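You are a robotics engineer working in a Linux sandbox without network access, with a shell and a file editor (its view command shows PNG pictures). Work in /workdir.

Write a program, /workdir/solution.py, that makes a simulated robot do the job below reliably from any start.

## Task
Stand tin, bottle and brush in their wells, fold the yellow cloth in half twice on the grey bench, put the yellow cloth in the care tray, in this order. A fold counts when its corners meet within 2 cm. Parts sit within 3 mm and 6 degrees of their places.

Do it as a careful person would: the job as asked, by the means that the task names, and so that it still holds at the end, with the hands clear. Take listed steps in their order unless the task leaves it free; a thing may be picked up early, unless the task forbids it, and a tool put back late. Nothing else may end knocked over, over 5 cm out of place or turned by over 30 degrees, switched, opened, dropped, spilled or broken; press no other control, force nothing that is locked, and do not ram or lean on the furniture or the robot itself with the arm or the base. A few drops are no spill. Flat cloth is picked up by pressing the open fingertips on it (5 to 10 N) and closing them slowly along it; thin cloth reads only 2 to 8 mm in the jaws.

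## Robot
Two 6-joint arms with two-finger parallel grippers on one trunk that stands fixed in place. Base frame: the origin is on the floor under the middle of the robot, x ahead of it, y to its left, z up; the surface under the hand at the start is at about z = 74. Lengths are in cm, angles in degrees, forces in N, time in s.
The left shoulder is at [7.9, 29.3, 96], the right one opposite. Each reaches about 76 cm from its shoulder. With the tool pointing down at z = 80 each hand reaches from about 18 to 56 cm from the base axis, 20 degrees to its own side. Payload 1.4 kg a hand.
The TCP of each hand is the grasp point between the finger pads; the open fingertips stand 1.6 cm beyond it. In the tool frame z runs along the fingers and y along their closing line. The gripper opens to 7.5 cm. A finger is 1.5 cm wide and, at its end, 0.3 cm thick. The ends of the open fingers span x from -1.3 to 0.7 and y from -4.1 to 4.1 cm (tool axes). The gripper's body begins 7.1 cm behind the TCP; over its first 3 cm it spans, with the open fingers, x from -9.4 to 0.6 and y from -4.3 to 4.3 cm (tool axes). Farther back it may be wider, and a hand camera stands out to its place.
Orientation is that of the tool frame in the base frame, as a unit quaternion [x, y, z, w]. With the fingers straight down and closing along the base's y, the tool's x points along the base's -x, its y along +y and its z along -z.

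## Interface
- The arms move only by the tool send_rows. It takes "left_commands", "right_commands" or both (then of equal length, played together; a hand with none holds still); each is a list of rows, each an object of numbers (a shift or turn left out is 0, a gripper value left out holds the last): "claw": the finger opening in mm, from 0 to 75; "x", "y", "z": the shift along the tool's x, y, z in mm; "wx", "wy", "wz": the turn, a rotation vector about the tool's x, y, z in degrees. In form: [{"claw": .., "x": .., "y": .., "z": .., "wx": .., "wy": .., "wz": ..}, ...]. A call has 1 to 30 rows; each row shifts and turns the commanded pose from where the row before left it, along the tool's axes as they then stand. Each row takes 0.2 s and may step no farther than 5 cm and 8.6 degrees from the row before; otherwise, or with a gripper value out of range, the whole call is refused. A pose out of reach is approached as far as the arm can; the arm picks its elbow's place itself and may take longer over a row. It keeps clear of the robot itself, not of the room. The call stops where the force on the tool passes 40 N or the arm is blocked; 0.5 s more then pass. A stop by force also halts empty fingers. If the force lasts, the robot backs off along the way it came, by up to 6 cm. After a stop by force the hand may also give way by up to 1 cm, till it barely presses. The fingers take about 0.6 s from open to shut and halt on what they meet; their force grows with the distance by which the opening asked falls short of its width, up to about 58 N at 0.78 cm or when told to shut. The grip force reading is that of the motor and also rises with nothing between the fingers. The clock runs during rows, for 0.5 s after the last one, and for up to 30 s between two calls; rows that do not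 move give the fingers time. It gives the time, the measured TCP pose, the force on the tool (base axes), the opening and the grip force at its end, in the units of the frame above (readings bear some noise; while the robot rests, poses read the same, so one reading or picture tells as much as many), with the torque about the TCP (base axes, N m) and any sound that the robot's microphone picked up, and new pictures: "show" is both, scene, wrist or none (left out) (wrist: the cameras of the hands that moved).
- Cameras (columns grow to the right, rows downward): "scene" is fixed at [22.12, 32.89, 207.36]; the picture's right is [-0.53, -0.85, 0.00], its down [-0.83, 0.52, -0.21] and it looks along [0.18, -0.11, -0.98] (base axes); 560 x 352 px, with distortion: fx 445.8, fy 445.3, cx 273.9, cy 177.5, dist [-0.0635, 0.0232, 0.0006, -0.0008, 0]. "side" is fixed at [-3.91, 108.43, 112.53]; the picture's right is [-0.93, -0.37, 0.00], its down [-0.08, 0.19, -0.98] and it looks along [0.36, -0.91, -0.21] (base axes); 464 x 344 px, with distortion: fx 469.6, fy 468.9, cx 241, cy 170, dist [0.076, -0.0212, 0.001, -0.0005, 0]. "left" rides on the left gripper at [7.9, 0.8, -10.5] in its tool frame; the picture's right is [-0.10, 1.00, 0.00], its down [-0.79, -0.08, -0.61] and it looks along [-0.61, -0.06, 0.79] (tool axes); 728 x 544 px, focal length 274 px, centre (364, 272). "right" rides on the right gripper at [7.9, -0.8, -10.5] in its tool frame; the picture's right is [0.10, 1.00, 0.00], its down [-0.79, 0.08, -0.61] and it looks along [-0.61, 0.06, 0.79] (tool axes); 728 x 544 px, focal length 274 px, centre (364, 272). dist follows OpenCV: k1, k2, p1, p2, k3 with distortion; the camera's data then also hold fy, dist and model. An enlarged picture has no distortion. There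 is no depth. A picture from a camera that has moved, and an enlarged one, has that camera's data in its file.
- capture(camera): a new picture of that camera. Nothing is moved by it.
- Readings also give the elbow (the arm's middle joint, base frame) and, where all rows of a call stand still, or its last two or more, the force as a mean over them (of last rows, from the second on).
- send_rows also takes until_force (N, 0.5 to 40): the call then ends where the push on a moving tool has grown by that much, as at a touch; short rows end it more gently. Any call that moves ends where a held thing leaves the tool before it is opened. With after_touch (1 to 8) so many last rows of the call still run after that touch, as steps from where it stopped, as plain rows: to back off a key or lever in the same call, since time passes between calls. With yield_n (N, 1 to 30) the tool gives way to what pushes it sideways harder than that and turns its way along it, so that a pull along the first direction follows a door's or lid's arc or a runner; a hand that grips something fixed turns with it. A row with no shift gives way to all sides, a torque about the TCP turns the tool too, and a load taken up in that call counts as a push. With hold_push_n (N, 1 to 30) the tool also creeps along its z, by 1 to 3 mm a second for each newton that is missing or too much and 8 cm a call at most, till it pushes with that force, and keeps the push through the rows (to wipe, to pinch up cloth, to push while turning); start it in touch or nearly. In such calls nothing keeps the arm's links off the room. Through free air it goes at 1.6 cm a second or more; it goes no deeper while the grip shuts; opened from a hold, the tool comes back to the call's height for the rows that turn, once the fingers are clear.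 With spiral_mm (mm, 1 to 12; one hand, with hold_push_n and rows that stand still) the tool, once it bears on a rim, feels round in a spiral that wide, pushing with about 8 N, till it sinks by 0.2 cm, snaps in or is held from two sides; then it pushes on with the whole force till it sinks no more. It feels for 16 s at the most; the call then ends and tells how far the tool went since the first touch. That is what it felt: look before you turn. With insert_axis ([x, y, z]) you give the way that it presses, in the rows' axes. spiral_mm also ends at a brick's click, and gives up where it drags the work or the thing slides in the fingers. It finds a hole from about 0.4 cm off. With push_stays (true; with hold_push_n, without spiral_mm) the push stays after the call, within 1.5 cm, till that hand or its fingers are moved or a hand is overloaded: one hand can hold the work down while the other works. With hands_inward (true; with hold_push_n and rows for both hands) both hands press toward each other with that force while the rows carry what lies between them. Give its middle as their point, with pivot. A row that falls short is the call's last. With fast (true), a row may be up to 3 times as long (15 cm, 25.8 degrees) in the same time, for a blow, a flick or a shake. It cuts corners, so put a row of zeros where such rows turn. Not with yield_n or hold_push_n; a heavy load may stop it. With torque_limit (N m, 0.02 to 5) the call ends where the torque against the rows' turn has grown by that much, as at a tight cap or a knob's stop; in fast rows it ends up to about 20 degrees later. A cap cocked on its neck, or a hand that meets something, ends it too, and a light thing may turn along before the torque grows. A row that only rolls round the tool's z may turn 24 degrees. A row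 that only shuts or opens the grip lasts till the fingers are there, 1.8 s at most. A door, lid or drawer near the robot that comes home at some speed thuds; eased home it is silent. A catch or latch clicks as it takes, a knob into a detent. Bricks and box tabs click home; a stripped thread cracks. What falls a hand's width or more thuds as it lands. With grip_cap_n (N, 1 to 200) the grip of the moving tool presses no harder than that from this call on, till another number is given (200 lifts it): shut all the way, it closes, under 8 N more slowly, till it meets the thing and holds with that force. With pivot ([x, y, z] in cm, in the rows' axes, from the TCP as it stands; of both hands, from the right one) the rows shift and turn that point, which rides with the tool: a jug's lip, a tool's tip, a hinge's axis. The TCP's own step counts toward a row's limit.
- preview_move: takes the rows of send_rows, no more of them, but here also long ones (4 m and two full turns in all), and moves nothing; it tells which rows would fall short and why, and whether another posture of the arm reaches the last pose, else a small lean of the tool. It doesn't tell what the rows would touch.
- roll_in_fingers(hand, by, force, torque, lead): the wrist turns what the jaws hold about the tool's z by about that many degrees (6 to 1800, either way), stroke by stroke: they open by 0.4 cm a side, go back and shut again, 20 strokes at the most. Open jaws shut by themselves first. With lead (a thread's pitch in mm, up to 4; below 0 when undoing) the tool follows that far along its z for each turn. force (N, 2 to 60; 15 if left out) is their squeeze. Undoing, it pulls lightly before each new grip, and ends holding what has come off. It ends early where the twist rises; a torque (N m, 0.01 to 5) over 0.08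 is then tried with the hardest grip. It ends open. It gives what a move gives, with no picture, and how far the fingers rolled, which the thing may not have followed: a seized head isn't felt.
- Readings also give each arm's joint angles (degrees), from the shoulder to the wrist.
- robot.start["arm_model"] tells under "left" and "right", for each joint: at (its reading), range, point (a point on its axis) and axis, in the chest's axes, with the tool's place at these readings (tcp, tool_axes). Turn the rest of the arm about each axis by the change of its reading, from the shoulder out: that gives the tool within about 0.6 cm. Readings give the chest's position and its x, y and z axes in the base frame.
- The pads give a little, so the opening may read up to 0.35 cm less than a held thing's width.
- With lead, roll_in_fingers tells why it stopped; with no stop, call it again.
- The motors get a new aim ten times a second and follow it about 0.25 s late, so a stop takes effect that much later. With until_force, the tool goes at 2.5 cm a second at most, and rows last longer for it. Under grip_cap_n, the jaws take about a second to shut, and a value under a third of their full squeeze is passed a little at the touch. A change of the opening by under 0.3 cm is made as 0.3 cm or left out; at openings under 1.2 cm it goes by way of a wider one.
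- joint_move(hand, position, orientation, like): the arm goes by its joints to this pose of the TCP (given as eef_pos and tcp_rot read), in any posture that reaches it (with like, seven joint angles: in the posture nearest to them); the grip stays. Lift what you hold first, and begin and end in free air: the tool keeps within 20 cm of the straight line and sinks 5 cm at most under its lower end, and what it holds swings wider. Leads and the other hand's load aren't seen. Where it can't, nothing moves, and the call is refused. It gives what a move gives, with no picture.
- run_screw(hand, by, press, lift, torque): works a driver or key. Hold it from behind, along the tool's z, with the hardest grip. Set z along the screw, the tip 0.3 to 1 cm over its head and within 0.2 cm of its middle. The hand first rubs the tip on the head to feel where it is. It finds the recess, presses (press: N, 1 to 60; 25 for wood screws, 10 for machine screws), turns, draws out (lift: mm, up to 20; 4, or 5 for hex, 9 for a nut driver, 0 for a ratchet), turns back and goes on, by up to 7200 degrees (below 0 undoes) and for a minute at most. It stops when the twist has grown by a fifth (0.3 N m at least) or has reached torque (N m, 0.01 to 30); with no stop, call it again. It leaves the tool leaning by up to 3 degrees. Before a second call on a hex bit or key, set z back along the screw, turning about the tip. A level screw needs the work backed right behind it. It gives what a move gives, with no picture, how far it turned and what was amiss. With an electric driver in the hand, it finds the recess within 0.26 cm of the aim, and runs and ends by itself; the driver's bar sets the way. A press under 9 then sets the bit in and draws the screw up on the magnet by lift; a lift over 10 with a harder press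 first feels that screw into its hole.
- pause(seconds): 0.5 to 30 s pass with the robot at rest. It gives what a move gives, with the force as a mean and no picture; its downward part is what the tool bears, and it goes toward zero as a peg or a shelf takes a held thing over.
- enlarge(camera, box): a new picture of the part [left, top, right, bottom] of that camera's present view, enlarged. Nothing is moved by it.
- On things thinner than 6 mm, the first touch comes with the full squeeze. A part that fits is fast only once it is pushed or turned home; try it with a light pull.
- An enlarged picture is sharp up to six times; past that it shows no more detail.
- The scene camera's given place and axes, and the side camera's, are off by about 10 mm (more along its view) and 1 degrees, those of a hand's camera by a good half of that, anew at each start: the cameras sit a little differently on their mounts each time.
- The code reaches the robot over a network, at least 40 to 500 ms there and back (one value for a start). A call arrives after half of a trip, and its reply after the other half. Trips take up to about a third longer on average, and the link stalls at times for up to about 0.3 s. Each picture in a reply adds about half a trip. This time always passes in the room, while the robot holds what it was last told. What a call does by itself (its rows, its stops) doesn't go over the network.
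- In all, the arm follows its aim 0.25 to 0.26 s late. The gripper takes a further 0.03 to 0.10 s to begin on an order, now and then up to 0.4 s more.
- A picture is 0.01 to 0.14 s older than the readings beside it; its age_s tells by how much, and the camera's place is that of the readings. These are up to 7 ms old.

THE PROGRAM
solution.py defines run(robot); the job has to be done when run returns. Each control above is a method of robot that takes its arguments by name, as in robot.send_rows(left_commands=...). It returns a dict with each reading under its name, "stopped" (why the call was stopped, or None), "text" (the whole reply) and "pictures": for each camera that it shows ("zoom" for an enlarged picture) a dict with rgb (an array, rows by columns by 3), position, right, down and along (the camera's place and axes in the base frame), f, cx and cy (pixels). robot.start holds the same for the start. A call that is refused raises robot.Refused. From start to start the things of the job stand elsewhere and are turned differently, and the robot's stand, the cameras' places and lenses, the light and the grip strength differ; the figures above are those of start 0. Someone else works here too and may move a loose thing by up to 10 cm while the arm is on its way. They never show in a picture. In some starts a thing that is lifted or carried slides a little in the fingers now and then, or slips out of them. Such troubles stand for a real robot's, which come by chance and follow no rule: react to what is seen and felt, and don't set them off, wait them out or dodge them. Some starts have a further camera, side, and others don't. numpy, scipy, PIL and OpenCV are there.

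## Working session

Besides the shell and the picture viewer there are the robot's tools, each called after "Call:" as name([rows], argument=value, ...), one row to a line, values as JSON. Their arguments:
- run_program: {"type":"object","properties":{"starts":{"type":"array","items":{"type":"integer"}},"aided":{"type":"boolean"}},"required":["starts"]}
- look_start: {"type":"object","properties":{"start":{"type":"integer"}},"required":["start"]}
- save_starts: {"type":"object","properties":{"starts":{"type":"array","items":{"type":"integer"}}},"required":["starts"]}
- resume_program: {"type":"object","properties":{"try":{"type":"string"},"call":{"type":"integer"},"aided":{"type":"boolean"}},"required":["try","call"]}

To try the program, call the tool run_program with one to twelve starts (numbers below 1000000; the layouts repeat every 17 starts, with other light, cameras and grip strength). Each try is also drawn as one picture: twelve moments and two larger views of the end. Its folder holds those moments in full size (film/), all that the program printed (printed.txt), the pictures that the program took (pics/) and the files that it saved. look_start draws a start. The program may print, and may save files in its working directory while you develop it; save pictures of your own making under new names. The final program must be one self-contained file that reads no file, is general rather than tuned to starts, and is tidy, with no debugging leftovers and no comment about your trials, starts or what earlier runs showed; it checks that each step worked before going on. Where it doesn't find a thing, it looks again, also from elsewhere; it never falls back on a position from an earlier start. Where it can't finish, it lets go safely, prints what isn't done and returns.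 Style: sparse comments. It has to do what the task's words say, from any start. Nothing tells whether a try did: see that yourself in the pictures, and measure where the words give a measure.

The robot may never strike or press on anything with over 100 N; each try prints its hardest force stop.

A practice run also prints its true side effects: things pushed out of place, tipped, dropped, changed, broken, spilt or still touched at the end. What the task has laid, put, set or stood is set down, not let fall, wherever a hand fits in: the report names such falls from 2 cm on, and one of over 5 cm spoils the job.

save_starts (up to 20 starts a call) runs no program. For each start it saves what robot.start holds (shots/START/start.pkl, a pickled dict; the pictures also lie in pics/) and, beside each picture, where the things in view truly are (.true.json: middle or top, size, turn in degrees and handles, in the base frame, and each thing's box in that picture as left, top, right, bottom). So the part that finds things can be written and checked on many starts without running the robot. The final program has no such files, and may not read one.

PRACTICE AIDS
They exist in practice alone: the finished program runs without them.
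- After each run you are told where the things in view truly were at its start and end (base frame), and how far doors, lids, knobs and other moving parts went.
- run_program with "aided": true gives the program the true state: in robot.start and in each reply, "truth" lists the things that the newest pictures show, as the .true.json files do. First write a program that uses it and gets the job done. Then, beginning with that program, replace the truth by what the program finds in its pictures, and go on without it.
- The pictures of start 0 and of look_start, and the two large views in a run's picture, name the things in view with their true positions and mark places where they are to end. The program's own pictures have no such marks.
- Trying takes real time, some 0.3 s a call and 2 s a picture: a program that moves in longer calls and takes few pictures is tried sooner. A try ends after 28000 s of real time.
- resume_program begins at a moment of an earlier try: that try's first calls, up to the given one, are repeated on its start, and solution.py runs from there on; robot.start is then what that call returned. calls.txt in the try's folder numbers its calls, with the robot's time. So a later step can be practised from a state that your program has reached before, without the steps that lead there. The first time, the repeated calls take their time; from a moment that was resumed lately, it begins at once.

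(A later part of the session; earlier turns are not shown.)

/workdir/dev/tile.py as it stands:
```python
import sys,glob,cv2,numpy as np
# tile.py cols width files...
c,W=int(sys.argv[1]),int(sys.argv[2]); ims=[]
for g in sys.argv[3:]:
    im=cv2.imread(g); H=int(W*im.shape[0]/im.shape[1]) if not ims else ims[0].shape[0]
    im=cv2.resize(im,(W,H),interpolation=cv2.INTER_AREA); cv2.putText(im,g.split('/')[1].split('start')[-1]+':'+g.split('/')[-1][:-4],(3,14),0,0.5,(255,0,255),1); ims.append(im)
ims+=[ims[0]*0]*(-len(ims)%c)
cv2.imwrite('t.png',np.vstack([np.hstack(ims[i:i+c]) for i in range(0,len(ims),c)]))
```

```bash
cd /workdir && cat src/j_job.py src/d_arm.py src/e_rig.py
```

```text
# ---------------------------------------------------------------- the job

STEPS = ["stand the tin in its well", "stand the bottle in its well", "stand the brush in its well",
         "fold the cloth once", "fold the cloth a second time", "put the cloth in the tray"]


def work(rig):
    """Does the steps in their order, and yields after each."""
    locate_tray(rig)
    park(rig, rig.left)
    survey(rig, rig.right)
    parts = make_parts()
    for part in parts:
        stand_in_well(rig, part, parts)
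        yield
    go_above(rig, rig.right, rig.right.pose)
    park(rig, rig.right)
    survey(rig, rig.left)
    corner = folding_corner(rig)
    strip = fold_once(rig, corner + 15 * LEFT)
    yield
    stack = fold_again(rig, strip, corner + LEFT + 7.3 * AHEAD)
    yield
    lay_in_tray(rig, stack)
    if not is_in_tray(rig):
        raise Unfinished("the cloth does not lie within the tray")
    yield


def withdraw(rig):
    """Sets down whatever a hand still holds, and takes the hands clear."""
    for arm in rig.arms:
        if arm.squeezing and arm.opening > CLOTH_HELD:
            point = on_bench(tip_of(arm.pose))
            point[1] = min(point[1], 30)
            height = tip_of(arm.pose)[2] - BENCH
            rig.move({arm: [carried(arm, arm.pose[:3, :3], point + z * UP) for z in (height, 1.2)]}, step=0.5, until_force=8)
            rig.grip([arm], [arm.opening + 1.5] * 4)
        if tip_of(arm.pose)[2] < BENCH + SAFE_HEIGHT:
            rig.move({arm: [raised(arm, arm.pose, SAFE_HEIGHT + 2)]}, step=1.2)
        park(rig, arm)


def run(robot):
    rig, done = Rig(robot), 0
    try:
        for _ in work(rig):
            done += 1
    except (Unfinished, robot.Refused) as reason:
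        print("Not done: %s (%s)." % (", ".join(STEPS[done:]), reason))
    else:
        print("All steps are done.")
    try:
        withdraw(rig)
    except (Unfinished, robot.Refused) as reason:
        print("The hands could not be taken clear (%s)." % reason)
# ---------------------------------------------------------------- the arms

FINGERTIP = np.array([0.1, 0.0, 1.6])
FINGER_BACK = np.array([[0.65, 0.31, 1.3], [0.64, 0.74, -1.1], [0.65, 2.355, -5.0]])
FINGER_FRONT = np.array([[-0.74, 0, 1.3], [-1.98, 0, -0.2], [-3.12, 0, -2.2], [-4.03, 0, -3.6]])
FINGER_END = np.array([[0.64, 0.1, 1.6], [0.64, 0.2, 1.6]])
MOUNT_DOUBT = np.array([0.5, 0.5, 0.5, 0.35, 0.35, 0.9])


def tip_pose(point, rotation):
    """The tool pose that puts the middle of the fingertips at this point."""
    return frame(rotation, np.asarray(point) - rotation @ FINGERTIP)


def tip_of(pose):
    return apply(pose, FINGERTIP)


def finger_edges(opening):
    model = []
    for side in (-1, 1):
        mirror = np.array([1, side, 1])
        for line, outward, count in ((FINGER_BACK, (0, 1, 0), 9), (FINGER_FRONT, (0, -1, 0), 4), (FINGER_END, UP, 4)):
            line = (line + [0, opening / 2, 0]) * mirror
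            for start, end in zip(line, line[1:]):
                points = np.linspace(start, end, count + 2)[1:-1]
                model.append(edges(points, unit(end - start), outward * mirror, (0.15, 0.15, 0.15)))
    return np.concatenate(model)


def hand_blocks(opening):
    """Convex pieces that cover the gripper, in the tool's frame."""
    blocks = [np.array([[x, y, z] for x in (-9.5, 0.9) for y in (-6.3, 6.3) for z in (-5.4, -14)])]
    tip = [[0.85, -0.15, 1.8], [0.85, 0.5, 1.8], [-0.8, -0.15, 1.8], [-0.8, 0.5, 1.8]]
    waist = [[0.85, -0.15, -1.1], [0.85, 0.95, -1.1], [-2.8, -0.15, -1.1], [-2.8, 0.95, -1.1]]
    root = [[0.85, -0.15, -6.0], [0.85, 3.0, -6.0], [-6.2, -0.15, -6.0], [-6.2, 3.0, -6.0]]
    for piece in (tip + waist, waist + root):
        blocks += [(np.array(piece) + [0, opening / 2, 0]) * [1, side, 1] for side in (-1, 1)]
    return blocks


class Arm:
    """One arm's geometry, and how its true pose differs from the pose that it reads."""

    # Joint offsets, the base's turn and shift, and the camera's turn and shift on its mount.
    USUAL = np.r_[np.zeros(6), 0.1, -0.7, 0.1, 0, 0, -0.2, np.zeros(6)]
    DOUBT = np.r_[0.5, 0.6, 0.6, 4.0, 2.0, 3.0, 0.25, 0.6, 1.5, 3.0, 3.0, 0.6]
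    PLAY = np.array([0.15, 0.15, 0.15, 0.2, 0.2, 0.2])
    SAG = np.array([0, 0, 0, 0.07, 0.1, 0])
    # How far each joint stays behind its aim by friction.
    LAG = np.array([0.15, 1.1, 0.65, 0.55, 0.65, 0.5])

    def __init__(self, name, start):
        self.name, self.side = name, 1.0 if name == "left" else -1.0
        self.foot = np.array(start["arm_model"][name]["point"][0]) + start["chest position"]
        self.shoulder_height = start["arm_model"][name]["point"][1][2] + start["chest position"][2]
        self.update(start)
        self.restart(self.read)
        self.mount = inverse(self.read) @ stated_pose(start["pictures"][name])
        self.errors = self.USUAL.copy()
        self.mount_guess, self.mount_weight = np.zeros(6), np.diag(1 / MOUNT_DOUBT)
        self.sightings = []

    def update(self, reply):
        self.read = frame(Rotation.from_quat(reply[self.name + "_tcp_rot"]).as_matrix(), reply[self.name + "_eef_pos"])
        self.opening = reply[self.name + "_grip_width"]
        self.squeezing = reply[self.name + "_gripper_force"] > 10
        self.force = np.array(reply[self.name + "_ft_force"])
        self.torque = np.array(reply[self.name + "_ft_torque"])

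    def restart(self, read, sure=True):
        """Takes the robot's aim to be this pose. The goal is where the reading is meant to be."""
        self.aim, self.goal, self.lead, self.sure = read, read, np.zeros(6), sure

    def joints(self, pose):
        """The six joints' angles, axes and places for a tool pose as read."""
        wrist, along = apply(pose, [-4.43, 0, -16.6]), pose[:3, 2]
        swing = bearing(wrist - self.foot)
        ahead, across = np.r_[heading(swing), 0], np.r_[heading(swing + 90), 0]
        nose = unit(np.cross(along, across))
        knuckle = wrist + 7.4 * np.cross(nose, across)
        shoulder = np.r_[self.foot[:2] + 2.0 * ahead[:2], self.shoulder_height]
        out, up = (knuckle - shoulder) @ ahead, knuckle[2] - shoulder[2]
        bend = np.arccos(np.clip((out ** 2 + up ** 2 - 26.4 ** 2 - 25.22 ** 2) / (2 * 26.4 * 25.22), -1, 1))
        lift = np.arctan2(out, up) - np.arctan2(25.22 * np.sin(bend), 26.4 + 25.22 * np.cos(bend))
        elbow = shoulder + 26.4 * (np.sin(lift) * ahead + np.cos(lift) * UP)
        pitch = np.arctan2(-nose[2], nose @ ahead) + np.pi - lift - bend
        roll = np.arctan2(-pose[:3, 0] @ np.cross(nose, along), -pose[:3, 0] @ nose)
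        angles = np.degrees([np.radians(swing), lift, bend, pitch, np.arcsin(along @ across), roll])
        angles += [0, 0, 13.76, -13.76, 0, 0]
        return angles, [UP, across, across, across, nose, -along], [self.foot, shoulder, elbow, knuckle, wrist, wrist]

    def angles(self, pose):
        return self.joints(pose)[0]

    def turned(self, pose, angles, sag=np.zeros(6)):
        """The pose after the joints have turned by these angles, and given way to the hand's weight."""
        _, axes, places = self.joints(pose)
        weight, total = apply(pose, [-4.2, 0, -12.5]), np.eye(4)
        for axis, place, angle, give in zip(axes, places, angles, sag):
            lever = weight - place
            total = total @ about(place, np.r_[axis * (angle + give * (lever[0] * axis[1] - lever[1] * axis[0])), 0, 0, 0])
        return total @ pose

    def as_true(self, read, errors):
        return about(self.foot, errors[6:12]) @ self.turned(read, errors[:6], self.SAG)

    @property
    def pose(self):
        return self.as_true(self.read, self.errors)

    @property
    def camera_on_tool(self):
        return self.mount @ about(np.zeros(3), self.errors[12:])

    def as_read(self, pose):
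        read = pose
        for _ in range(3):
            read = read @ inverse(self.as_true(read, self.errors)) @ pose
        return frame(nearest_rotation(read[:3, :3]), read[:3, 3])

    def reaches(self, pose, margin=1.0):
        swing, lift, bend, pitch, yaw, roll = self.angles(self.as_read(pose))
        return (22 + 14 * margin < bend < 174 - 6 * margin and abs(pitch) < 87 - 5 * margin
                and abs(roll) < 116 - 8 * margin and abs(yaw) < 60 and lift > -40 and abs(swing) < 100)

    def aim_for(self, pose):
        """The aim that brings the tool on to this true pose, each joint being led against its friction."""
        read = self.as_read(pose)
        self.lead = np.clip(self.lead + 4 * (self.angles(read) - self.angles(self.goal)), -self.LAG, self.LAG)
        self.goal = read
        return self.turned(read, self.lead)

    def corrected_aim(self):
        """The aim that takes out what each joint still misses of the goal."""
        miss = self.angles(self.goal) - self.angles(self.read)
        way = np.sign(miss)
        lead = way * np.clip(way * (self.lead + miss), 0.6 * self.LAG, self.LAG + 1.0)
        self.lead = np.where(np.abs(miss) > 0.1, lead, self.lead)
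        return self.turned(self.goal, self.lead)

    def miss(self):
        """How far the tool is from its goal, in cm and in degrees."""
        change = change_of(self.read[:3, 3], self.goal @ inverse(self.read))
        return norm(change[3:]), norm(change[:3])

    def row_to(self, aim):
        step = inverse(self.aim) @ aim
        share = min(1.0, 4.9 / max(norm(step[:3, 3]), 1e-9), 8.5 / max(norm(turn_vector(step[:3, :3])), 1e-9))
        step = between(np.eye(4), step, share)
        self.aim = self.aim @ step
        values = np.r_[10 * step[:3, 3], turn_vector(step[:3, :3])]
        return dict(zip(("x", "y", "z", "wx", "wy", "wz"), values.round(4).tolist()))

    def arc_to(self, pose):
        """The path to a pose along which all joints turn evenly."""
        angles = self.angles(self.as_read(pose)) - self.angles(self.goal)
        return [self.as_true(self.turned(self.goal, share * angles), self.errors) for share in (0.2, 0.4, 0.6, 0.8)] + [pose]

    def toward(self, place):
        return bearing(np.asarray(place)[:2] - self.foot[:2])

    def fit_fingers(self, view, opening):
        """Finds the camera's place on its mount from the outline of the fingers."""
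        view.pose = np.eye(4)
        model, pivot = finger_edges(opening), self.mount[:3, 3]
        fits = []
        for x, y, z in np.mgrid[-0.5:0.6:0.5, -0.5:0.6:0.5, -1.4:1.5:1.4].reshape(3, -1).T:
            guess = inverse(self.mount @ frame(place=[x, y, z]))
            fits.append(Fit(view, guess, lambda eye: model, [0.6] * 3 + [1.0] * 3, (14, 9, 6, 4, 3, 3), pivot))
        best = max(fits, key=lambda fit: fit.hits)
        if best.share < 0.6:
            return False
        self.mount_guess = change_of(np.zeros(3), inverse(self.mount) @ inverse(best.pose))
        self.mount_weight = np.diag(1 / np.array([0.2, 0.3, 0.3, 0.06, 0.06, 0.08]))
        self.calibrate()
        return True

    def add_sighting(self, read, camera, fit, guess, pivot):
        """Notes where a fit of the tray puts the camera at this reading."""
        _, axes, places = self.joints(read)
        to_tray = inverse(guess)
        play = np.array([change_of(pivot, to_tray @ about(place, np.r_[axis * angle, 0, 0, 0]) @ guess)
                         for axis, place, angle in zip(axes, places, self.PLAY)])
        spread = np.linalg.inv(fit.information + 1e-3 * np.eye(6)) + play.T @ play + 0.03 ** 2 * np.eye(6)
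        self.sightings.append((read, camera, guess, pivot, np.linalg.cholesky(np.linalg.inv(spread)).T))
        self.calibrate()

    def calibrate(self):
        def misses(errors):
            on_tool = self.mount @ about(np.zeros(3), errors[12:])
            out = [(errors - self.USUAL)[:12] / self.DOUBT, self.mount_weight @ (errors[12:] - self.mount_guess)]
            for read, camera, tray, pivot, weight in self.sightings[:6] + self.sightings[6:][-6:]:
                expected = self.as_true(read, errors) @ on_tool
                out.append(weight @ change_of(pivot, inverse(tray) @ expected @ inverse(camera) @ tray))
            return np.concatenate(out)

        self.errors = least_squares(misses, self.errors, loss="soft_l1", f_scale=2.5, max_nfev=4).x


def stated_pose(picture):
    axes = np.array([picture["right"], picture["down"], picture["along"]], float).T
    return frame(nearest_rotation(axes), picture["position"])


# ---------------------------------------------------------------- moving and looking

OUT_OF_REACH, LOST_HOLD = "out of reach", "left the tool"


class Rig:
    """The robot, moved along paths of true poses."""

    def __init__(self, robot):
        self.robot = robot
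        self.arms = self.left, self.right = Arm("left", robot.start), Arm("right", robot.start)
        self.tray = self.overhead = None

    def note(self, reply):
        for arm in self.arms:
            arm.update(reply)

    def play(self, aims, openings=None, **options):
        """Sends the arms through their aims and openings, row by row. Returns why it stopped, or None."""
        for first in range(0, len(next(iter(aims.values()))), 30):
            commands = {}
            for arm, poses in aims.items():
                rows = [arm.row_to(pose) for pose in poses[first:first + 30]]
                for row, opening in zip(rows, (openings or {}).get(arm, [])[first:]):
                    row["claw"] = round(10 * float(opening), 2)
                commands[arm.name + "_commands"] = rows
            reply = self.robot.send_rows(**commands, **options)
            self.note(reply)
            stopped = reply["stopped"] or (OUT_OF_REACH if OUT_OF_REACH in reply["text"] else None)
            if stopped:
                for arm in aims:
                    arm.restart(arm.read)
                return stopped
        return None

    def move(self, paths, step=3.0, rest=3, opening=None, tries=3, **options):
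        """Moves the arms in step along straight lines through their lists of poses, going on after a harmless stop."""
        rows = {arm: [arm.as_true(arm.goal, arm.errors)] for arm in paths}
        for poses in zip(*paths.values()):
            changes = [inverse(rows[arm][-1]) @ pose for arm, pose in zip(paths, poses)]
            count = max(max(norm(c[:3, 3]) / step, norm(turn_vector(c[:3, :3])) / 6.5) for c in changes)
            for arm, pose in zip(paths, poses):
                rows[arm] += [between(rows[arm][-1], pose, share) for share in np.linspace(0, 1, int(count) + 2)[1:]]
        passed = 0
        for _ in range(tries):
            rows = {arm: poses[passed + 1:] or poses[-1:] for arm, poses in rows.items()}
            aims = {arm: [arm.aim_for(pose) for pose in poses + poses[-1:] * rest] for arm, poses in rows.items()}
            stopped = self.play(aims, None if opening is None else dict.fromkeys(paths, [opening]), **options)
            if not stopped or not (OUT_OF_REACH in stopped or LOST_HOLD in stopped):
                break
            passed = 1 + np.argmin(sum(np.linalg.norm(np.array(poses)[:, :3, 3] - arm.pose[:3, 3], axis=1)
                                       for arm, poses in rows.items()))
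        return stopped

    def settle(self, arms, near=0.15, level=0.35, tries=4):
        """Brings the tools to their goals, to so many cm and degrees."""
        for _ in range(tries):
            off = [arm for arm in arms if (np.array(arm.miss()) > (near, level)).any()]
            if not off or self.play({arm: [arm.corrected_aim()] * 3 for arm in off}):
                break

    def grip(self, arms, openings, **options):
        """Sets the fingers to these openings, one after the other."""
        return self.play({arm: [arm.aim] * len(openings) for arm in arms}, {arm: openings for arm in arms}, **options)

    def jump(self, arm, pose):
        """Goes through free air by the joints, which also makes the robot's aim known."""
        read = arm.as_read(pose)
        swing, lift, bend, pitch, yaw, roll = arm.angles(read)
        like = [-arm.side * swing, lift, 0.0, bend, pitch, 90 + arm.side * yaw, arm.side * roll]
        try:
            self.note(self.robot.joint_move(hand=arm.name, position=read[:3, 3].tolist(), like=[float(a) for a in like],
                                            orientation=Rotation.from_matrix(read[:3, :3]).as_quat().tolist()))
        except self.robot.Refused:
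            self.move({arm: arm.arc_to(pose)}, step=4.0)
            return
        arm.restart(read)
        self.play({arm: [read] * 2})

    def look(self, arm):
        view = View(self.robot.capture(camera=arm.name)["pictures"][arm.name], arm.pose @ arm.camera_on_tool)
        for block in hand_blocks(arm.opening):
            view.hide(block, arm.pose)
        return view

    def overview(self, middle, half):
        """An enlarged view, from the scene camera, of the bench around a place."""
        picture, pose = self.overhead
        whole = View(picture, pose)
        around = whole.pixels(middle + half * np.c_[heading(np.arange(0, 360, 30)).T, np.zeros(12)])
        box = np.r_[np.clip(around.min(0), 0, whole.size - 20), np.clip(around.max(0), 20, whole.size)]
        return View(self.robot.enlarge(camera="scene", box=[int(v) for v in box])["pictures"]["zoom"], pose)

    def sight_tray(self, arm, view):
        """Calibrates the arm on the tray in this view, and corrects the view's pose."""
        eye = apply(inverse(self.tray), view.pose[:3, 3])
        doubt = np.array([4.0, 4.0, 4.0, 2.5, 2.5, 1.2]) / (1 + len(arm.sightings[:5]))
        guess = self.tray if len(arm.sightings) > 4 else align_tray(view, self.tray, eye, doubt)
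        fit = Fit(view, guess, tray_edges, [2, 2, 2, 1, 1, 1], (12, 8, 5, 3, 3), eye)
        if fit.hits < 120 or fit.share < 0.45:
            return False
        view.pose = self.tray @ inverse(fit.pose) @ view.pose
        arm.add_sighting(arm.read, view.pose, fit, self.tray, eye)
        return True


def within_reach(arm, place, yaw, lean, roll=0.0):
    """The pose nearest to this one that the arm reaches, by leaning more or else staying short."""
    inward = unit(np.r_[arm.foot[:2] - place[:2], 0])
    for short in np.arange(0, 40, 2.0):
        for extra in np.arange(0, max(36 - lean, 1), 5.0):
            pose = frame(pointing(yaw, lean + extra) @ turn([roll, 0, 0]), place + short * inward)
            if arm.reaches(pose):
                return pose
    raise Unfinished("no pose within the %s arm's reach" % arm.name)


def carried(arm, rotation, point):
    """The pose with the fingertips at this point that leans least from this rotation to be in reach."""
    axis = np.r_[heading(arm.toward(point) + 90), 0]
    for margin in (1.0, 0.2):
        for lean in sorted(np.arange(-20, 51, 2.5), key=lambda lean: abs(lean - 0.1)):
            pose = tip_pose(point, turn(-lean * axis) @ rotation)
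            if arm.reaches(pose, margin):
                return pose
    raise Unfinished("a place is out of the %s arm's reach" % arm.name)


def park(rig, arm):
    swing = 70 if arm is rig.left else -35
    pose = frame(pointing(swing, 10), np.r_[arm.foot[:2] + 23 * heading(swing), BENCH + 22])
    if norm(arm.pose[:3, 3] - pose[:3, 3]) > 4:
        rig.jump(arm, pose)


def locate_tray(rig):
    for attempt in range(3):
        picture = rig.robot.capture(camera="scene")["pictures"]["scene"]
        matrix = np.array([[picture["f"], 0, picture["cx"]], [0, picture.get("fy", picture["f"]), picture["cy"]], [0, 0, 1]])
        square = np.array([matrix[0], [0, picture["f"], picture["cy"]], matrix[2]])
        straight = cv2.undistort(np.asarray(picture["rgb"]), matrix, np.array(picture.get("dist", np.zeros(5))), None, square)
        view = View(dict(picture, rgb=straight), stated_pose(picture))
        fit = Fit(view, search_tray(view), tray_edges, [1, 1, 3, 1, 1, 1], (5, 4, 3, 2, 2))
        if fit.share > 0.3:
            rig.tray = flat(*fit.pose[:2, 3], bearing(fit.pose[:3, 0]))
            rig.overhead = picture, rig.tray @ inverse(fit.pose) @ view.pose
            return
        for arm in rig.arms:
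            park(rig, arm)
    raise Unfinished("the tray was not found")


def find_tray_again(rig):
    for arm in rig.arms:
        park(rig, arm)
    view = rig.overview(rig.tray[:3, 3], 35)
    fit = Fit(view, search_tray(view), tray_edges, [0.3, 0.3, 3, 1, 1, 0.2], (9, 6, 4, 3, 3))
    if fit.share < 0.3:
        raise Unfinished("the tray was not found")
    rig.tray = flat(*fit.pose[:2, 3], bearing(fit.pose[:3, 0]))


def tray_in(rig, view):
    """The tray's pose as a hand's camera sees it from close by, or None."""
    eye = apply(inverse(rig.tray), view.pose[:3, 3])

    def best_from(guess):
        starts = [guess @ flat(*step * axis, 0, 0) for axis in np.eye(2) for step in (-1.2, -0.6, 0.6, 1.2)] + [guess]
        return max((Fit(view, start, tray_edges, [0.7, 0.7, 1, 0.5, 0.5, 0.3], (12, 8, 5, 3, 3), eye) for start in starts),
                   key=lambda fit: fit.hits)

    fit = best_from(rig.tray)
    if fit.share < 0.75:
        guess = align_tray(view, rig.tray, np.zeros(3), np.array([0.2, 0.2, 4, 2, 2, 0.1]))
        fit = max(fit, best_from(guess), key=lambda fit: fit.hits)
    if fit.hits < 40 or fit.share < 0.55:
        return None
    if norm((fit.pose - rig.tray)[:2, 3]) > 0.9:
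        rig.tray = flat(*fit.pose[:2, 3], bearing(fit.pose[:3, 0]))
    return fit.pose


# Poses for calibration: the tool's place from the tray's middle, its yaw, lean and roll.
SURVEY = {
    "right": [(-8, -5, 20, 10, 25, 0), (-5, -12, 15, 65, 15, 8), (4, -6, 15, 5, 25, -8), (-6, 4, 15, -35, 20, 0),
              (-12, -8, 14, 15, 35, 0), (0, -6, 14, -10, 0, 0), (-4, -6, 17, 40, 30, -6), (-8, -2, 15, -15, 20, 8)],
    "left": [(-6, 8, 20, -55, 30, 0), (-12, 10, 14, -30, 35, 8), (2, 12, 14, -100, 25, -8), (-14, -2, 15, 0, 25, 0),
             (-2, 22, 12, -85, 30, 0), (-12, 16, 11, -10, 5, 0), (-6, 10, 16, -70, 30, 6), (-10, 6, 14, -20, 25, -6)],
}


def survey(rig, arm):
    """Calibrates an arm from pictures of the tray and of its own fingers."""
    brightest = None
    for x, y, height, yaw, lean, roll in SURVEY[arm.name]:
        rig.jump(arm, within_reach(arm, rig.tray[:3, 3] + [x, y, height], yaw, lean, roll))
        view = rig.look(arm)
        rig.sight_tray(arm, view)
        brightest = view.rgb if brightest is None else np.maximum(brightest, view.rgb)
        if len(arm.sightings) == 6:
            break
    if len(arm.sightings) < 4:
        raise Unfinished("the %s arm could not be calibrated" % arm.name)
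    view.rgb, view.hidden = brightest, np.zeros_like(view.hidden)
    arm.fit_fingers(view, arm.opening)
```

```bash
cd /workdir && cat dev/dbg.py dev/w1.py dev/k2.py dev/k3.py dev/nop.py dev/build.sh dev/ksum.sh dev/after2.py; ls; ls tries | tail -30
```

```text
# ---- development aids
import pickle as _pk, time as _time, warnings as _w
_w.simplefilter('ignore')
np.set_printoptions(precision=2, suppress=True, linewidth=220)
_T0 = _time.time()
def LOG(*a):
    with open('dbg.txt', 'a') as f: f.write(' '.join(map(str, a)) + '\n')
class Spy:
    def __init__(s, robot):
        s.r = robot; s.start = robot.start; s.Refused = robot.Refused; s.n = 0; s.truth = {t['name']: t for t in robot.start.get('truth', [])}; s.clock = 0
    def __getattr__(s, name):
        def call(**kw):
            t = _time.time(); r = getattr(s.r, name)(**kw); s.n += 1; s.last = r
            for x in r.get('truth', []): s.truth[x['name']] = x
            rows = max([len(v) for k, v in kw.items() if k.endswith('commands')] + [0])
            if rows and not r.get('stopped') and r['clock'] - s.clock < 0.2 * rows + 0.4: LOG('SHORT', [l[:200] for l in r['text'].split('\n') if 'row' in l])
            s.clock = r.get('clock', s.clock)
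            hs = [h for h in ('left', 'right') if h + '_commands' in kw or kw.get('hand') == h]
            LOG('  #%d %s t=%.1f real=%.1f' % (s.n, name, s.clock, _time.time() - t), {k: (len(v) if k.endswith('commands') else v) for k, v in kw.items() if k not in ('position', 'orientation', 'like')},
                *['%s p=%s F=%s T=%s w=%.2f g=%.0f' % (h[0], r[h + '_eef_pos'], r[h + '_ft_force'], r[h + '_ft_torque'], r[h + '_grip_width'], r[h + '_gripper_force']) for h in hs], r.get('stopped') or '')
            return r
        return call
_add = Arm.add_sighting
def _add2(self, read, camera, fit, guess, pivot):
    e = self.as_true(read, self.errors) @ self.camera_on_tool
    tcp = self.as_true(read, self.errors)[:3, 3]
    LOG('sighting', self.name, len(self.sightings), 'hits', fit.hits, 'share %.2f' % fit.share, 'predicted miss', change_of(tcp, camera @ inverse(e)))
    _add(self, read, camera, fit, guess, pivot)
Arm.add_sighting = _add2
def TW(rig):
    if not hasattr(rig, 'TW'):
        O = np.array(rig.robot.truth['care tray']['top']) + [0, -7.2, -0.6]
        rig.TW = rig.tray @ inverse(flat(O[0], O[1]))
    return rig.TW
def true_corners(rig):
    return apply(TW(rig), rig.robot.truth['yellow cloth']['own_corners'])
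def zoom(rig, cam, P, half):
    P = apply(inverse(TW(rig)), P)
    if cam not in rig.robot.start['pictures']: return
    p = rig.robot.start['pictures'][cam]; q = np.array([p['right'], p['down'], p['along']]) @ (np.array(P) - p['position'])
    u = q[:2] / q[2] * p['f'] + [p['cx'], p['cy']]; H, W = p['rgb'].shape[:2]; a = half * p['f'] / q[2]; c = a * H / W
    u = np.clip(u, [a, c], [W - a, H - c])
    return rig.robot.enlarge(camera=cam, box=[int(u[0] - a), int(u[1] - c), int(u[0] + a), int(u[1] + c)])
def tips(arm):
    return apply(arm.pose, [[0.1, s * (arm.opening / 2 + 0.15), 1.6] for s in (-1, 1)])
def setup(robot, arms='rl'):
    robot = Spy(robot); rig = Rig(robot)
    locate_tray(rig)
    if robot.truth: TW(rig)
    park(rig, rig.left)
    for arm in (rig.right, rig.left):
        if arm.name[0] in arms: survey(rig, arm)
        if arm is rig.right: park(rig, arm)
    return rig
def guarded(f):
    def run(robot):
        import traceback
        try: f(robot)
        except Unfinished as why: LOG('UNFINISHED', why)
        except Exception: LOG('UNFINISHED crash', traceback.format_exc())
    return run
def save_state(rig, name, **extra):
    import zlib, base64
    d = dict(arms=[dict(a.__dict__) for a in rig.arms], rig={k: v for k, v in rig.__dict__.items() if k not in ('robot', 'arms', 'left', 'right', 'overhead')}, extra=extra, truth=rig.robot.truth,
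             overhead=(dict(rig.overhead[0], rgb=np.zeros_like(rig.overhead[0]['rgb'])), rig.overhead[1]), cams={c: dict(p, rgb=np.zeros_like(p['rgb'])) for c, p in rig.robot.start['pictures'].items()})
    open(name + '.state', 'w').write(base64.b64encode(zlib.compress(_pk.dumps(d))).decode())
    LOG('STATE', name, 'call', rig.robot.n, 'clock', rig.robot.clock, 'at', rig.left.read[:3, 3])
def load_state(robot):
    import zlib, base64
    now = np.r_[robot.start['left_eef_pos'], robot.start['right_eef_pos']]
    d = min((_pk.loads(zlib.decompress(base64.b64decode(s))) for s in STATES), key=lambda d: norm(np.r_[d['arms'][0]['read'][:3, 3], d['arms'][1]['read'][:3, 3]] - now))
    rig = Rig.__new__(Rig); rig.__dict__.update(d['rig']); rig.robot = Spy(robot); rig.robot.start = dict(robot.start, pictures=d['cams']); rig.overhead = d['overhead']
    rig.robot.truth = {**d['truth'], **rig.robot.truth}
    rig.arms = rig.left, rig.right = Arm.__new__(Arm), Arm.__new__(Arm)
    for a, v in zip(rig.arms, d['arms']): a.__dict__.update(v)
    LOG('resumed, off by', np.r_[rig.left.read[:3, 3], rig.right.read[:3, 3]] - now)
    rig.note(robot.start)
    return rig, d['extra']
NAMES = dict(tin='green wax tin', bottle='leather cream bottle', brush='wooden polishing brush')
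SHOTS = []; RIG = []
def true_part(rig, p):
    t = rig.robot.truth[NAMES[p.name]]; c = apply(TW(rig), t['centre'])
    return flat(c[0], c[1], t['yaw'] + 90 + bearing(TW(rig)[:3, 0]), c[2] - p.height / 2), t.get('tilt')
def true_tray(rig):
    t = rig.robot.truth['care tray']; return TW(rig) @ flat(*t['top'][:2], t['yaw'] + 90) @ flat(0, -7.2, 0, 0)
_look = Rig.look
def _look2(rig, arm):
    view = _look(rig, arm); T = TW(rig)
    SHOTS.append(dict(n=rig.robot.n, tag=arm.name, cam=view.pose, tool=arm.pose, read=arm.read, opening=arm.opening, tray=rig.tray, TW=T, truth=dict(rig.robot.truth)))
    _pk.dump(SHOTS, open('shots.pkl', 'wb')); return view
Rig.look = _look2
def traced(name, show=lambda *a: ''):
    f = globals()[name]
    def g(*a, **k):
        r = f(*a, **k); LOG(name.upper(), show(r, *a)); return r
    globals()[name] = g
def _err(rig, p, pose):
    g, tilt = true_part(rig, p); return None if pose is None else (pose[:3, 3] - g[:3, 3]).round(2)
def _well(r, rig, view, p, pose, parts):
    g, tilt = true_part(rig, p); tr = (inverse(true_tray(rig) @ p.seat) @ g)[:3, 3]
    if r is None: return '%s MISSING tray true %s tilt %s' % (p.name, tr, tilt)
    m = inverse(r @ p.seat) @ pose; return '%s seen %s tilt %.1f true %s tilt %s err %s seated %s' % (p.name, m[:3, 3], np.degrees(np.arccos(m[2, 2])), tr, tilt, m[:3, 3] - tr, is_seated(p, pose, r))
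traced('tray_behind', _well)
_sh = Part.seen_held
def _sh2(p, view, tool, held):
    r = _sh(p, view, tool, held)
    if r is None: LOG('HELD MISSING', p.name)
    elif norm((r - held)[:3, 3]) > 0.5: LOG('SLID', p.name, (r - held)[:3, 3])
    return r
Part.seen_held = _sh2
traced('put_back', lambda r, rig, p, *a: p.name)
traced('spot', lambda r, rig, v, p, *a: '%s %s' % (p.name, _err(rig, p, r)))
traced('pick_up', lambda r, rig, p, *a: '%s %s w %.2f' % (p.name, None if r is None else _err(rig, p, rig.right.pose @ r), rig.right.opening))
traced('carry', lambda r, rig, p, *a: '%s %s' % (p.name, r))
traced('lower_into_well', lambda r, rig, p, *a: '%s %s' % (p.name, r[1]))
KEYS = [(28.5, 45.5), (37, 31), (38.0, 37.8), (37, 33), (37.5, 35.1), (38, 27), (34, 36), (37, 25), (33, 30), (34.3, 29.8), (38, 41), (40, 28), (24.7, 28.8), (33, 44), (32, 34), (34, 38), (42, 27)]
def layout(robot):
    c = np.array([t for t in robot.start['truth'] if t['name'] == 'yellow cloth'][0]['own_corners'][0][:2])
    return int(np.argmin(np.linalg.norm(np.array(KEYS) - c, axis=1)))
RIG = []
def r1(a): return np.round(np.asarray(a, float), 1).ravel().tolist()
def TC(shot=None):
    rig = RIG[0]; C = true_corners(rig)
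    if shot: zoom(rig, shot if shot in rig.robot.start['pictures'] else 'scene', C.mean(0) * [1, 1, 0] + [0, 0, max(C[:, 2].mean(), 77)], 18); C = true_corners(rig)
    if not hasattr(rig, 'o'): rig.o = np.argsort([(bearing(c - C.mean(0)) - 90) % 360 for c in C])
    return C[rig.o]
def rel(C, ref, way): return r1(np.array([(C - ref) @ way, (C - ref) @ np.cross(UP, way), C[..., 2] - BENCH]).T)
def wrapf(name, after=None, before=None):
    f = globals()[name]
    def g(*a, **k):
        b = before(*a) if before else None
        r = f(*a, **k)
        try:
            if after: LOG(name.upper(), after(r, b, *a))
        except Exception as e: LOG('wrapper', name, repr(e))
        return r
    globals()[name] = g
def mx(C): return 'max %.1f' % max(norm(a - b) for a in C for b in C)
def _cc(r, b, view, guess, *a):
    if r is None: return 'None'
    C = TC(); RIG[0].B = C[[3, 2]]; d = np.linalg.norm((C - r)[:, :2], axis=1); return [(int(i), r1((r - C[i])[:2]), r1(C[i, 2] - BENCH)) for i in np.argsort(d)[:2] if d[i] < 3]
wrapf('cloth_corner', _cc)
wrapf('find_edge', lambda r, b, rig, g, o, *a: r1((r - rig.tray[:3, 3] - [-24.5, 73.5, 0]) @ o))
wrapf('find_cloth', lambda r, b, rig, *a: (r1((r.middle - TC().mean(0))[:2]), r1([r.length, r.width, bearing(r.far)])))
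wrapf('take_corners', lambda r, b, rig, c: (r is not None, rig.left.opening, rig.right.opening, [rel(C, tip_of(a.pose), AHEAD) for a, C in zip(rig.arms, TC('side'))]))
def g1(C): return r1(C[0] - C[3]), r1(C[1] - C[2])
wrapf('lay_in_two', lambda r, b, rig, *a: (r is not None, g1(TC('side'))))
def sdir(C): return 'dir %.0f' % bearing(C[1] + C[2] - C[0] - C[3])
def peek(rig, arm):
    if PEEK: rig.robot.enlarge(camera=arm.name, box=[224, 90, 504, 300])
PEEK = True
def stack(way=None, shot=None):
    C = TC(shot); return 'RB', r1(C[2] - C[1]), 'LB', r1(C[3] - C[1]), 'LT', r1(C[0] - C[1]), mx(C)
def holder(): return min(RIG[0].arms, key=lambda a: norm(tip_of(a.pose) - TC().mean(0)))
def note(tag):
    rig = RIG[0]; arm = holder(); peek(rig, arm); C = TC('side'); tip = tip_of(arm.pose)
    if tag == 'SHUT': LOG(tag, arm.opening, 'true', r1(C[:, 1] - tip[1]), 'x', r1(C[:, 0] - tip[0]), 'seen', rig.shut_seen is not None and r1(rig.shut_seen[:, 1] - tip[1]))
    elif tag == 'HANG': LOG(tag, arm.opening, 'z', r1(C[:, 2] - tip[2]), 'y', r1(C[:, 1] - tip[1]), 'x', r1(C[:, 0] - tip[0]))
    else: LOG(tag, stack())
wrapf('fold_again', lambda r, b, rig, *a: stack())
wrapf('pat', lambda r, b, rig, *a: g1(TC()))
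def _tip(r, b, rig, arm, *a):
    peek(rig, arm); return r, arm.opening, stack(None, 'side')
wrapf('take_tip', _tip); wrapf('take_crease', _tip)
def _sheet(r, b, rig, arm, middle, length, width, *a):
    if length < 25: return r1([r.length, r.width])
    C = TC(); right = unit((C[2] - C[3]) * [1, 1, 0]); far = np.cross(UP, right); u, w = (r.outline - C[3]) @ right, (r.outline - C[3]) @ far
    LOG('STRIP far', r1([np.median(w[(abs(u - a) < 1) & (w > 8)]) for a in (4, 15, 26)]), 'near', r1([np.median(w[(abs(u - a) < 1) & (w < 8)]) for a in (8, 15, 22)]), 'Bdrag', r1((C[[3, 2]] - rig.B)[:, 0]))
wrapf('see_sheet', _sheet)
wrapf('is_in_tray', lambda r, b, rig: (bool(r), stack(LEFT), 'at', r1(apply(inverse(rig.tray), TC().mean(0)))))
_locate = locate_tray
def locate_tray(rig):
    _locate(rig); RIG.append(rig); TW(rig); TC(); rig.k = layout(rig.robot); rig.tray0 = true_tray(rig)
    if 'VARY' in globals(): v = VARY(rig.k); globals().update(v); LOG('V', *['%s=%s' % i for i in v.items()])
def part_report(rig):
    out = []
    for p in make_parts():
        g, tilt = true_part(rig, p); m = inverse(true_tray(rig) @ p.seat) @ g
        out.append((p.name, r1(m[:3, 3]), tilt) + (() if p.round else (round(wrap(bearing(m[:3, 0]), 180)),)))
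    return out, 'tray', r1((true_tray(rig) - rig.tray0)[:2, 3])
_run = run
def print(*a): LOG('PRINT', *a)
@guarded
def run(robot):
    robot = Spy(robot); _run(robot)
    rig = RIG[0]; zoom(rig, 'scene', rig.tray[:3, 3], 28); LOG('END', part_report(rig), stack(LEFT))
_sc = steer_cloth
def steer_cloth(rig, sheet, middle, angle):
    a0 = bearing(np.subtract(*TC()[:2])); _sc(rig, sheet, middle, angle); C = TC('side')
    LOG('TURNED', round(angle), 'got', round(wrap(bearing(C[0] - C[1]) - a0)), r1([norm(C[k] - C[k - 1]) for k in range(4)]), r1((C.mean(0) - middle)[:2]))
_sq = square_cloth
def square_cloth(rig, *a):
    r = _sq(rig, *a); del rig.o; TC(); return r
_fa = fold_again
def fold_again(rig, strip, place):
    save_state(rig, 'strip', strip=strip.__dict__, place=place); st = _fa(rig, strip, place); save_state(rig, 'four', stack=st.__dict__); return st
def VARY(k):
    i = [0, 1, 2, 3, 4, 5, 6, 7, 9, 12, 14, 16].index(k)
    return dict(CARRY=('tip', 'tow', 'hang')[i % 3], PAT_RIDGES=i % 2, BRUSH=('steep', 'flat')[i // 6])

def stand_in_well(*a): pass
#!/bin/bash
# usage: build.sh [extra dev file]
cd /workdir; cat src/*.py > solution.py
for f in "$@"; do cat $f >> solution.py; done
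#!/bin/bash
for d in $(ls -d runs/$1_start* | sort -t t -k3 -n); do echo "== ${d#*start} $(grep '^V ' $d/dbg.txt | sed 's/END_//g')"; grep -E "^(${2:-LAY_IN_TWO|OPENED|LAY_IN_FOUR|TAKE_TIP|IS_IN}|UNF|PRINT Not.*[a-z]\)\.)|Error" $d/dbg.txt | sed -E 's/[][(),{}:]//g; s/ True//; s/LAY_IN_//; s/IS_IN_//; s/TAKE_//' | tr -d "'" | cut -c1-150; done
import sys,glob,re,subprocess
# after2.py run starts tag:offset,... cols width : zoom pictures by their order in the log
run,starts,spec,cols,w=sys.argv[1:6]; fs=[]
for s in starts.split(','):
    d=f'runs/{run}_start{s}'; z=sorted(glob.glob(d+'/pics/*_zoom.png')); n=0; at={}
    for l in open(d+'/dbg.txt'):
        if ' enlarge ' in l: n+=1
        elif not l.startswith(' '): at.setdefault(l.split(' ')[0],[]).append(n-1)
    for t in spec.split(','):
        t,k,o=(t.split(':')+['0','0'])[:3]
        try: fs.append(z[at[t][int(k)]+int(o)])
        except Exception: fs.append(z[0])
subprocess.run(['python3','dev/tile.py',cols,w]+fs)
bak
dev
insp.py
m_left0.png
m_left1.png
m_right0.png
m_right1.png
m_scene0.png
m_scene1.png
pics
runs
shots
solution.py
src
start0
t.png
t1.png
t2.png
t3.pngls: cannot access 'tries': No such file or directory
```

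```bash
cd /workdir && dev/ksum.sh 061 "LAY_IN_TWO|PAT|SHUT|HANG|LAID|FOLD_AGAIN" && python3 dev/after2.py 061 0,1,2,3 SHUT:0:0,HANG:0:0,LAID:0:0 3 520
```

```text
== 0 V CARRY=tip PAT_RIDGES=0 BRUSH=steep
TWO 0.3 -0.4 0.5 0.5 0.1 0.4
SHUT 0.43 true 10.4 -12.3 -12.4 10.7 x -7.2 -7.5 -8.1 -7.6 seen 10.6 -12.1
HANG 0.36 z -11.4 -12.7 -13.8 -11.1 y 1.7 -0.5 0.3 1.2 x -4.8 -7.4 -6.7 -6.7
LAID RB 2.1 3.0 -0.9 LB 1.3 0.8 -0.6 LT 3.3 1.3 -0.1 max 3.8
FOLD_AGAIN RB 2.2 2.9 -0.9 LB 1.4 0.7 -0.6 LT 3.3 1.2 0.0 max 3.7
PRINT Not done put the cloth in the tray the folded cloth could not be picked up.
== 1 V CARRY=tow PAT_RIDGES=1 BRUSH=steep
TWO 0.8 0.1 0.3 0.3 0.3 0.2
PAT 0.3 -0.0 0.2 -0.2 0.2 0.1
SHUT 0.45 true 11.2 -11.9 -12.7 11.4 x -7.3 -7.8 -7.4 -7.7 seen 11.1 -12.1
HANG 0.29 z -11.7 -12.8 -13.9 -12.8 y 0.1 -1.1 -3.2 -0.7 x -6.0 -7.0 -4.3 -5.3
LAID RB 3.2 -0.5 -0.5 LB 1.4 1.1 0.6 LT 0.7 0.3 0.2 max 3.3
FOLD_AGAIN RB 3.2 -0.4 -0.5 LB 1.4 1.0 0.6 LT 0.7 0.2 0.2 max 3.3
== 2 V CARRY=hang PAT_RIDGES=0 BRUSH=steep
TWO 0.4 -0.5 0.3 0.5 -0.1 0.2
SHUT 0.79 true 11.5 -12.2 -13.6 12.4 x -6.9 -7.2 -7.0 -7.1 seen 11.4 -13.3
HANG 0.28 z -10.5 -12.6 -14.4 -13.1 y 1.2 -4.6 -3.4 0.2 x -5.3 -5.4 -4.6 -4.4
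LAID RB 4.5 -0.4 -0.7 LB 3.3 2.0 0.5 LT 2.3 0.2 -0.4 max 4.6
FOLD_AGAIN RB 4.5 -0.5 -0.7 LB 3.3 1.9 0.5 LT 2.2 0.1 -0.5 max 4.6
HANG 0.35 z -11.4 -13.2 -15.0 -13.6 y 1.7 3.4 1.7 3.0 x -4.9 -7.0 -3.6 -3.5
LAID RB 2.1 2.5 -0.9 LB 3.2 0.2 -0.5 LT 1.5 -3.0 -0.5 max 5.5
== 3 V CARRY=tip PAT_RIDGES=1 BRUSH=steep
TWO 0.4 -0.1 0.4 0.1 0.2 0.3
PAT -0.0 -0.1 0.2 -0.3 0.3 0.1
SHUT 0.53 true 10.6 -11.2 -11.4 10.6 x -7.7 -8.7 -8.5 -7.6 seen 10.4 -10.8
HANG 0.31 z -11.1 -12.2 -13.6 -10.3 y -0.5 -3.8 -1.6 -1.7 x -5.8 -6.7 -5.7 -6.7
LAID RB 4.3 1.4 0.0 LB 0.4 -0.0 0.2 LT 1.2 1.0 0.6 max 4.5
FOLD_AGAIN RB 4.3 1.3 0.0 LB 0.4 -0.0 0.2 LT 1.2 0.9 0.6 max 4.5
PRINT Not done put the cloth in the tray the cloth does not lie within the tray.
== 4 V CARRY=tow PAT_RIDGES=0 BRUSH=steep
TWO 0.4 -0.2 0.3 0.6 0.2 0.2
SHUT 0.74 true 10.9 -9.8 -10.2 11.1 x -7.2 -9.6 -10.1 -7.7 seen False
HANG 0.68 z -12.2 -13.7 -14.0 -14.0 y 2.0 -1.4 -7.0 2.4 x -5.0 -6.4 -1.3 -2.5
LAID RB 5.0 -3.5 -0.8 LB 6.9 5.6 -0.8 LT 0.4 -1.1 -0.1 max 9.3
PRINT Not done fold the cloth a second time put the cloth in the tray the cloth was not seen lying as it should.
== 5 V CARRY=hang PAT_RIDGES=1 BRUSH=steep
TWO 0.4 -0.4 0.4 0.4 0.2 0.4
PAT -0.1 -0.5 0.2 -0.1 0.2 0.2
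SHUT 0.32 true 10.2 -11.2 -11.4 10.5 x -8.0 -8.6 -8.6 -7.8 seen 10.2 -10.8
HANG 0.32 z -10.9 -12.2 -13.7 -10.3 y 1.4 -1.3 -0.1 1.3 x -7.1 -7.6 -6.3 -7.8
LAID RB 2.8 0.6 0.0 LB 0.6 0.1 0.1 LT 1.2 1.0 0.5 max 2.9
FOLD_AGAIN RB 2.8 0.4 0.0 LB 0.6 0.2 0.1 LT 1.2 0.7 0.4 max 2.8
HANG 0.36 z -11.9 -13.4 -14.1 -12.5 y 1.6 2.8 1.7 1.5 x -1.3 -4.4 1.2 -1.9
LAID RB 4.9 2.5 -0.5 LB 2.0 -0.4 -0.3 LT 2.5 -0.6 0.1 max 5.5
== 6 V CARRY=tip PAT_RIDGES=0 BRUSH=flat
TWO 0.5 -0.3 0.3 0.3 0.3 0.2
SHUT 0.44 true 10.2 -10.5 -11.5 10.5 x -7.6 -8.5 -8.3 -8.1 seen False
HANG 0.41 z -10.9 -8.6 -13.8 -10.9 y 3.0 -2.4 0.6 3.5 x -4.4 -8.1 -4.9 -5.7
LAID RB 5.5 5.5 -1.1 LB 4.0 5.8 -0.3 LT 5.2 5.9 0.1 max 7.9
PRINT Not done fold the cloth a second time put the cloth in the tray the cloth was not seen lying as it should.
== 7 V CARRY=tow PAT_RIDGES=1 BRUSH=flat
TWO 0.6 -0.4 0.4 0.5 0.1 0.2
PAT 0.3 -0.4 0.2 -0.4 0.1 0.0
SHUT 0.34 true 11.3 -10.6 -11.3 11.9 x -6.7 -8.3 -7.8 -7.0 seen 11.7 -11.1
HANG 0.34 z -11.6 -9.7 -10.4 -12.4 y 2.7 -3.6 0.1 2.8 x -4.2 -7.8 -8.0 -4.6
LAID RB 2.1 2.6 -0.5 LB 5.3 6.2 -0.5 LT 5.7 5.8 -0.3 max 8.2
FOLD_AGAIN RB 2.1 2.6 -0.6 LB 5.2 6.1 -0.6 LT 5.6 5.8 -0.4 max 8.1
== 9 V CARRY=hang PAT_RIDGES=0 BRUSH=flat
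TWO -0.1 -0.4 0.5 0.5 -0.1 0.2
SHUT 0.36 true 11.5 -10.1 -11.3 11.9 x -6.1 -8.9 -8.3 -6.0 seen 11.8 -10.7
HANG 0.32 z -11.2 -11.7 -14.2 -12.5 y 3.9 -2.5 0.7 3.1 x -5.2 -5.7 -2.3 -4.7
LAID RB 4.8 3.9 0.0 LB 1.4 3.4 0.0 LT 1.0 2.7 0.4 max 6.2
FOLD_AGAIN RB 4.8 3.9 0.0 LB 1.4 3.4 0.0 LT 1.0 2.7 0.4 max 6.2
HANG 0.34 z -11.6 -11.8 -14.2 -13.1 y 2.8 0.4 0.7 2.4 x -4.6 -6.5 -0.7 -3.7
LAID RB 6.0 3.5 -0.5 LB 3.0 2.4 -0.6 LT 2.0 1.3 -0.2 max 7.0
== 12 V CARRY=tip PAT_RIDGES=1 BRUSH=flat
TWO 1.2 -1.5 1.9 -0.1 0.8 0.2
PAT 0.8 -0.8 1.4 -0.4 0.9 0.0
SHUT 0.3 true 10.9 -8.8 -10.9 12.1 x -5.7 -9.7 -9.3 -6.7 seen 11.8 -9.9
HANG 0.3 z -9.8 -11.2 -13.7 -11.4 y 1.9 -3.1 0.0 -0.3 x -6.3 -5.8 -5.3 -6.8
LAID RB 4.0 4.4 -0.1 LB 1.4 2.4 -0.1 LT 2.1 1.3 1.5 max 5.9
FOLD_AGAIN RB 4.0 4.4 -0.1 LB 1.4 2.3 -0.1 LT 2.1 1.3 1.5 max 5.9
== 14 V CARRY=tow PAT_RIDGES=0 BRUSH=flat
TWO 0.4 -0.3 0.3 0.3 0.3 0.1
SHUT 0.84 true 10.7 -11.3 -11.8 10.9 x -7.6 -8.2 -8.5 -8.0 seen 10.7 -10.7
HANG 0.78 z -12.1 -13.7 -14.0 -13.5 y 1.6 -3.0 -1.3 1.3 x -4.4 -4.9 -4.8 -4.5
LAID RB 2.9 0.3 -0.9 LB 2.6 2.4 -0.6 LT 2.4 1.4 -0.1 max 3.6
FOLD_AGAIN RB 2.5 0.3 -1.4 LB 2.6 2.2 -0.9 LT 2.3 1.1 -0.5 max 3.5
== 16 V CARRY=hang PAT_RIDGES=1 BRUSH=flat
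TWO -0.1 -0.3 0.4 0.4 -0.1 0.1
PAT -0.5 -0.4 0.0 0.0 -0.1 0.2
SHUT 0.34 true 11.2 -11.8 -12.1 11.6 x -7.2 -7.4 -7.4 -6.6 seen 11.3 -11.6
HANG 0.34 z -11.1 -11.4 -12.6 -12.7 y 3.5 -1.9 -1.1 2.2 x -6.0 -6.9 -6.2 -4.6
LAID RB 2.0 3.3 -0.4 LB 2.9 4.4 -0.4 LT 1.6 3.5 -0.4 max 5.3
FOLD_AGAIN RB 2.1 3.3 -0.4 LB 3.0 4.4 -0.4 LT 1.6 3.5 -0.4 max 5.3
HANG 0.35 z -12.4 -12.6 -13.3 -13.3 y 2.1 0.1 1.8 2.3 x -4.1 -4.2 -3.6 -2.6
LAID RB 1.0 1.9 0.0 LB 1.5 2.0 0.1 LT -0.2 1.1 0.1 max 2.5
```

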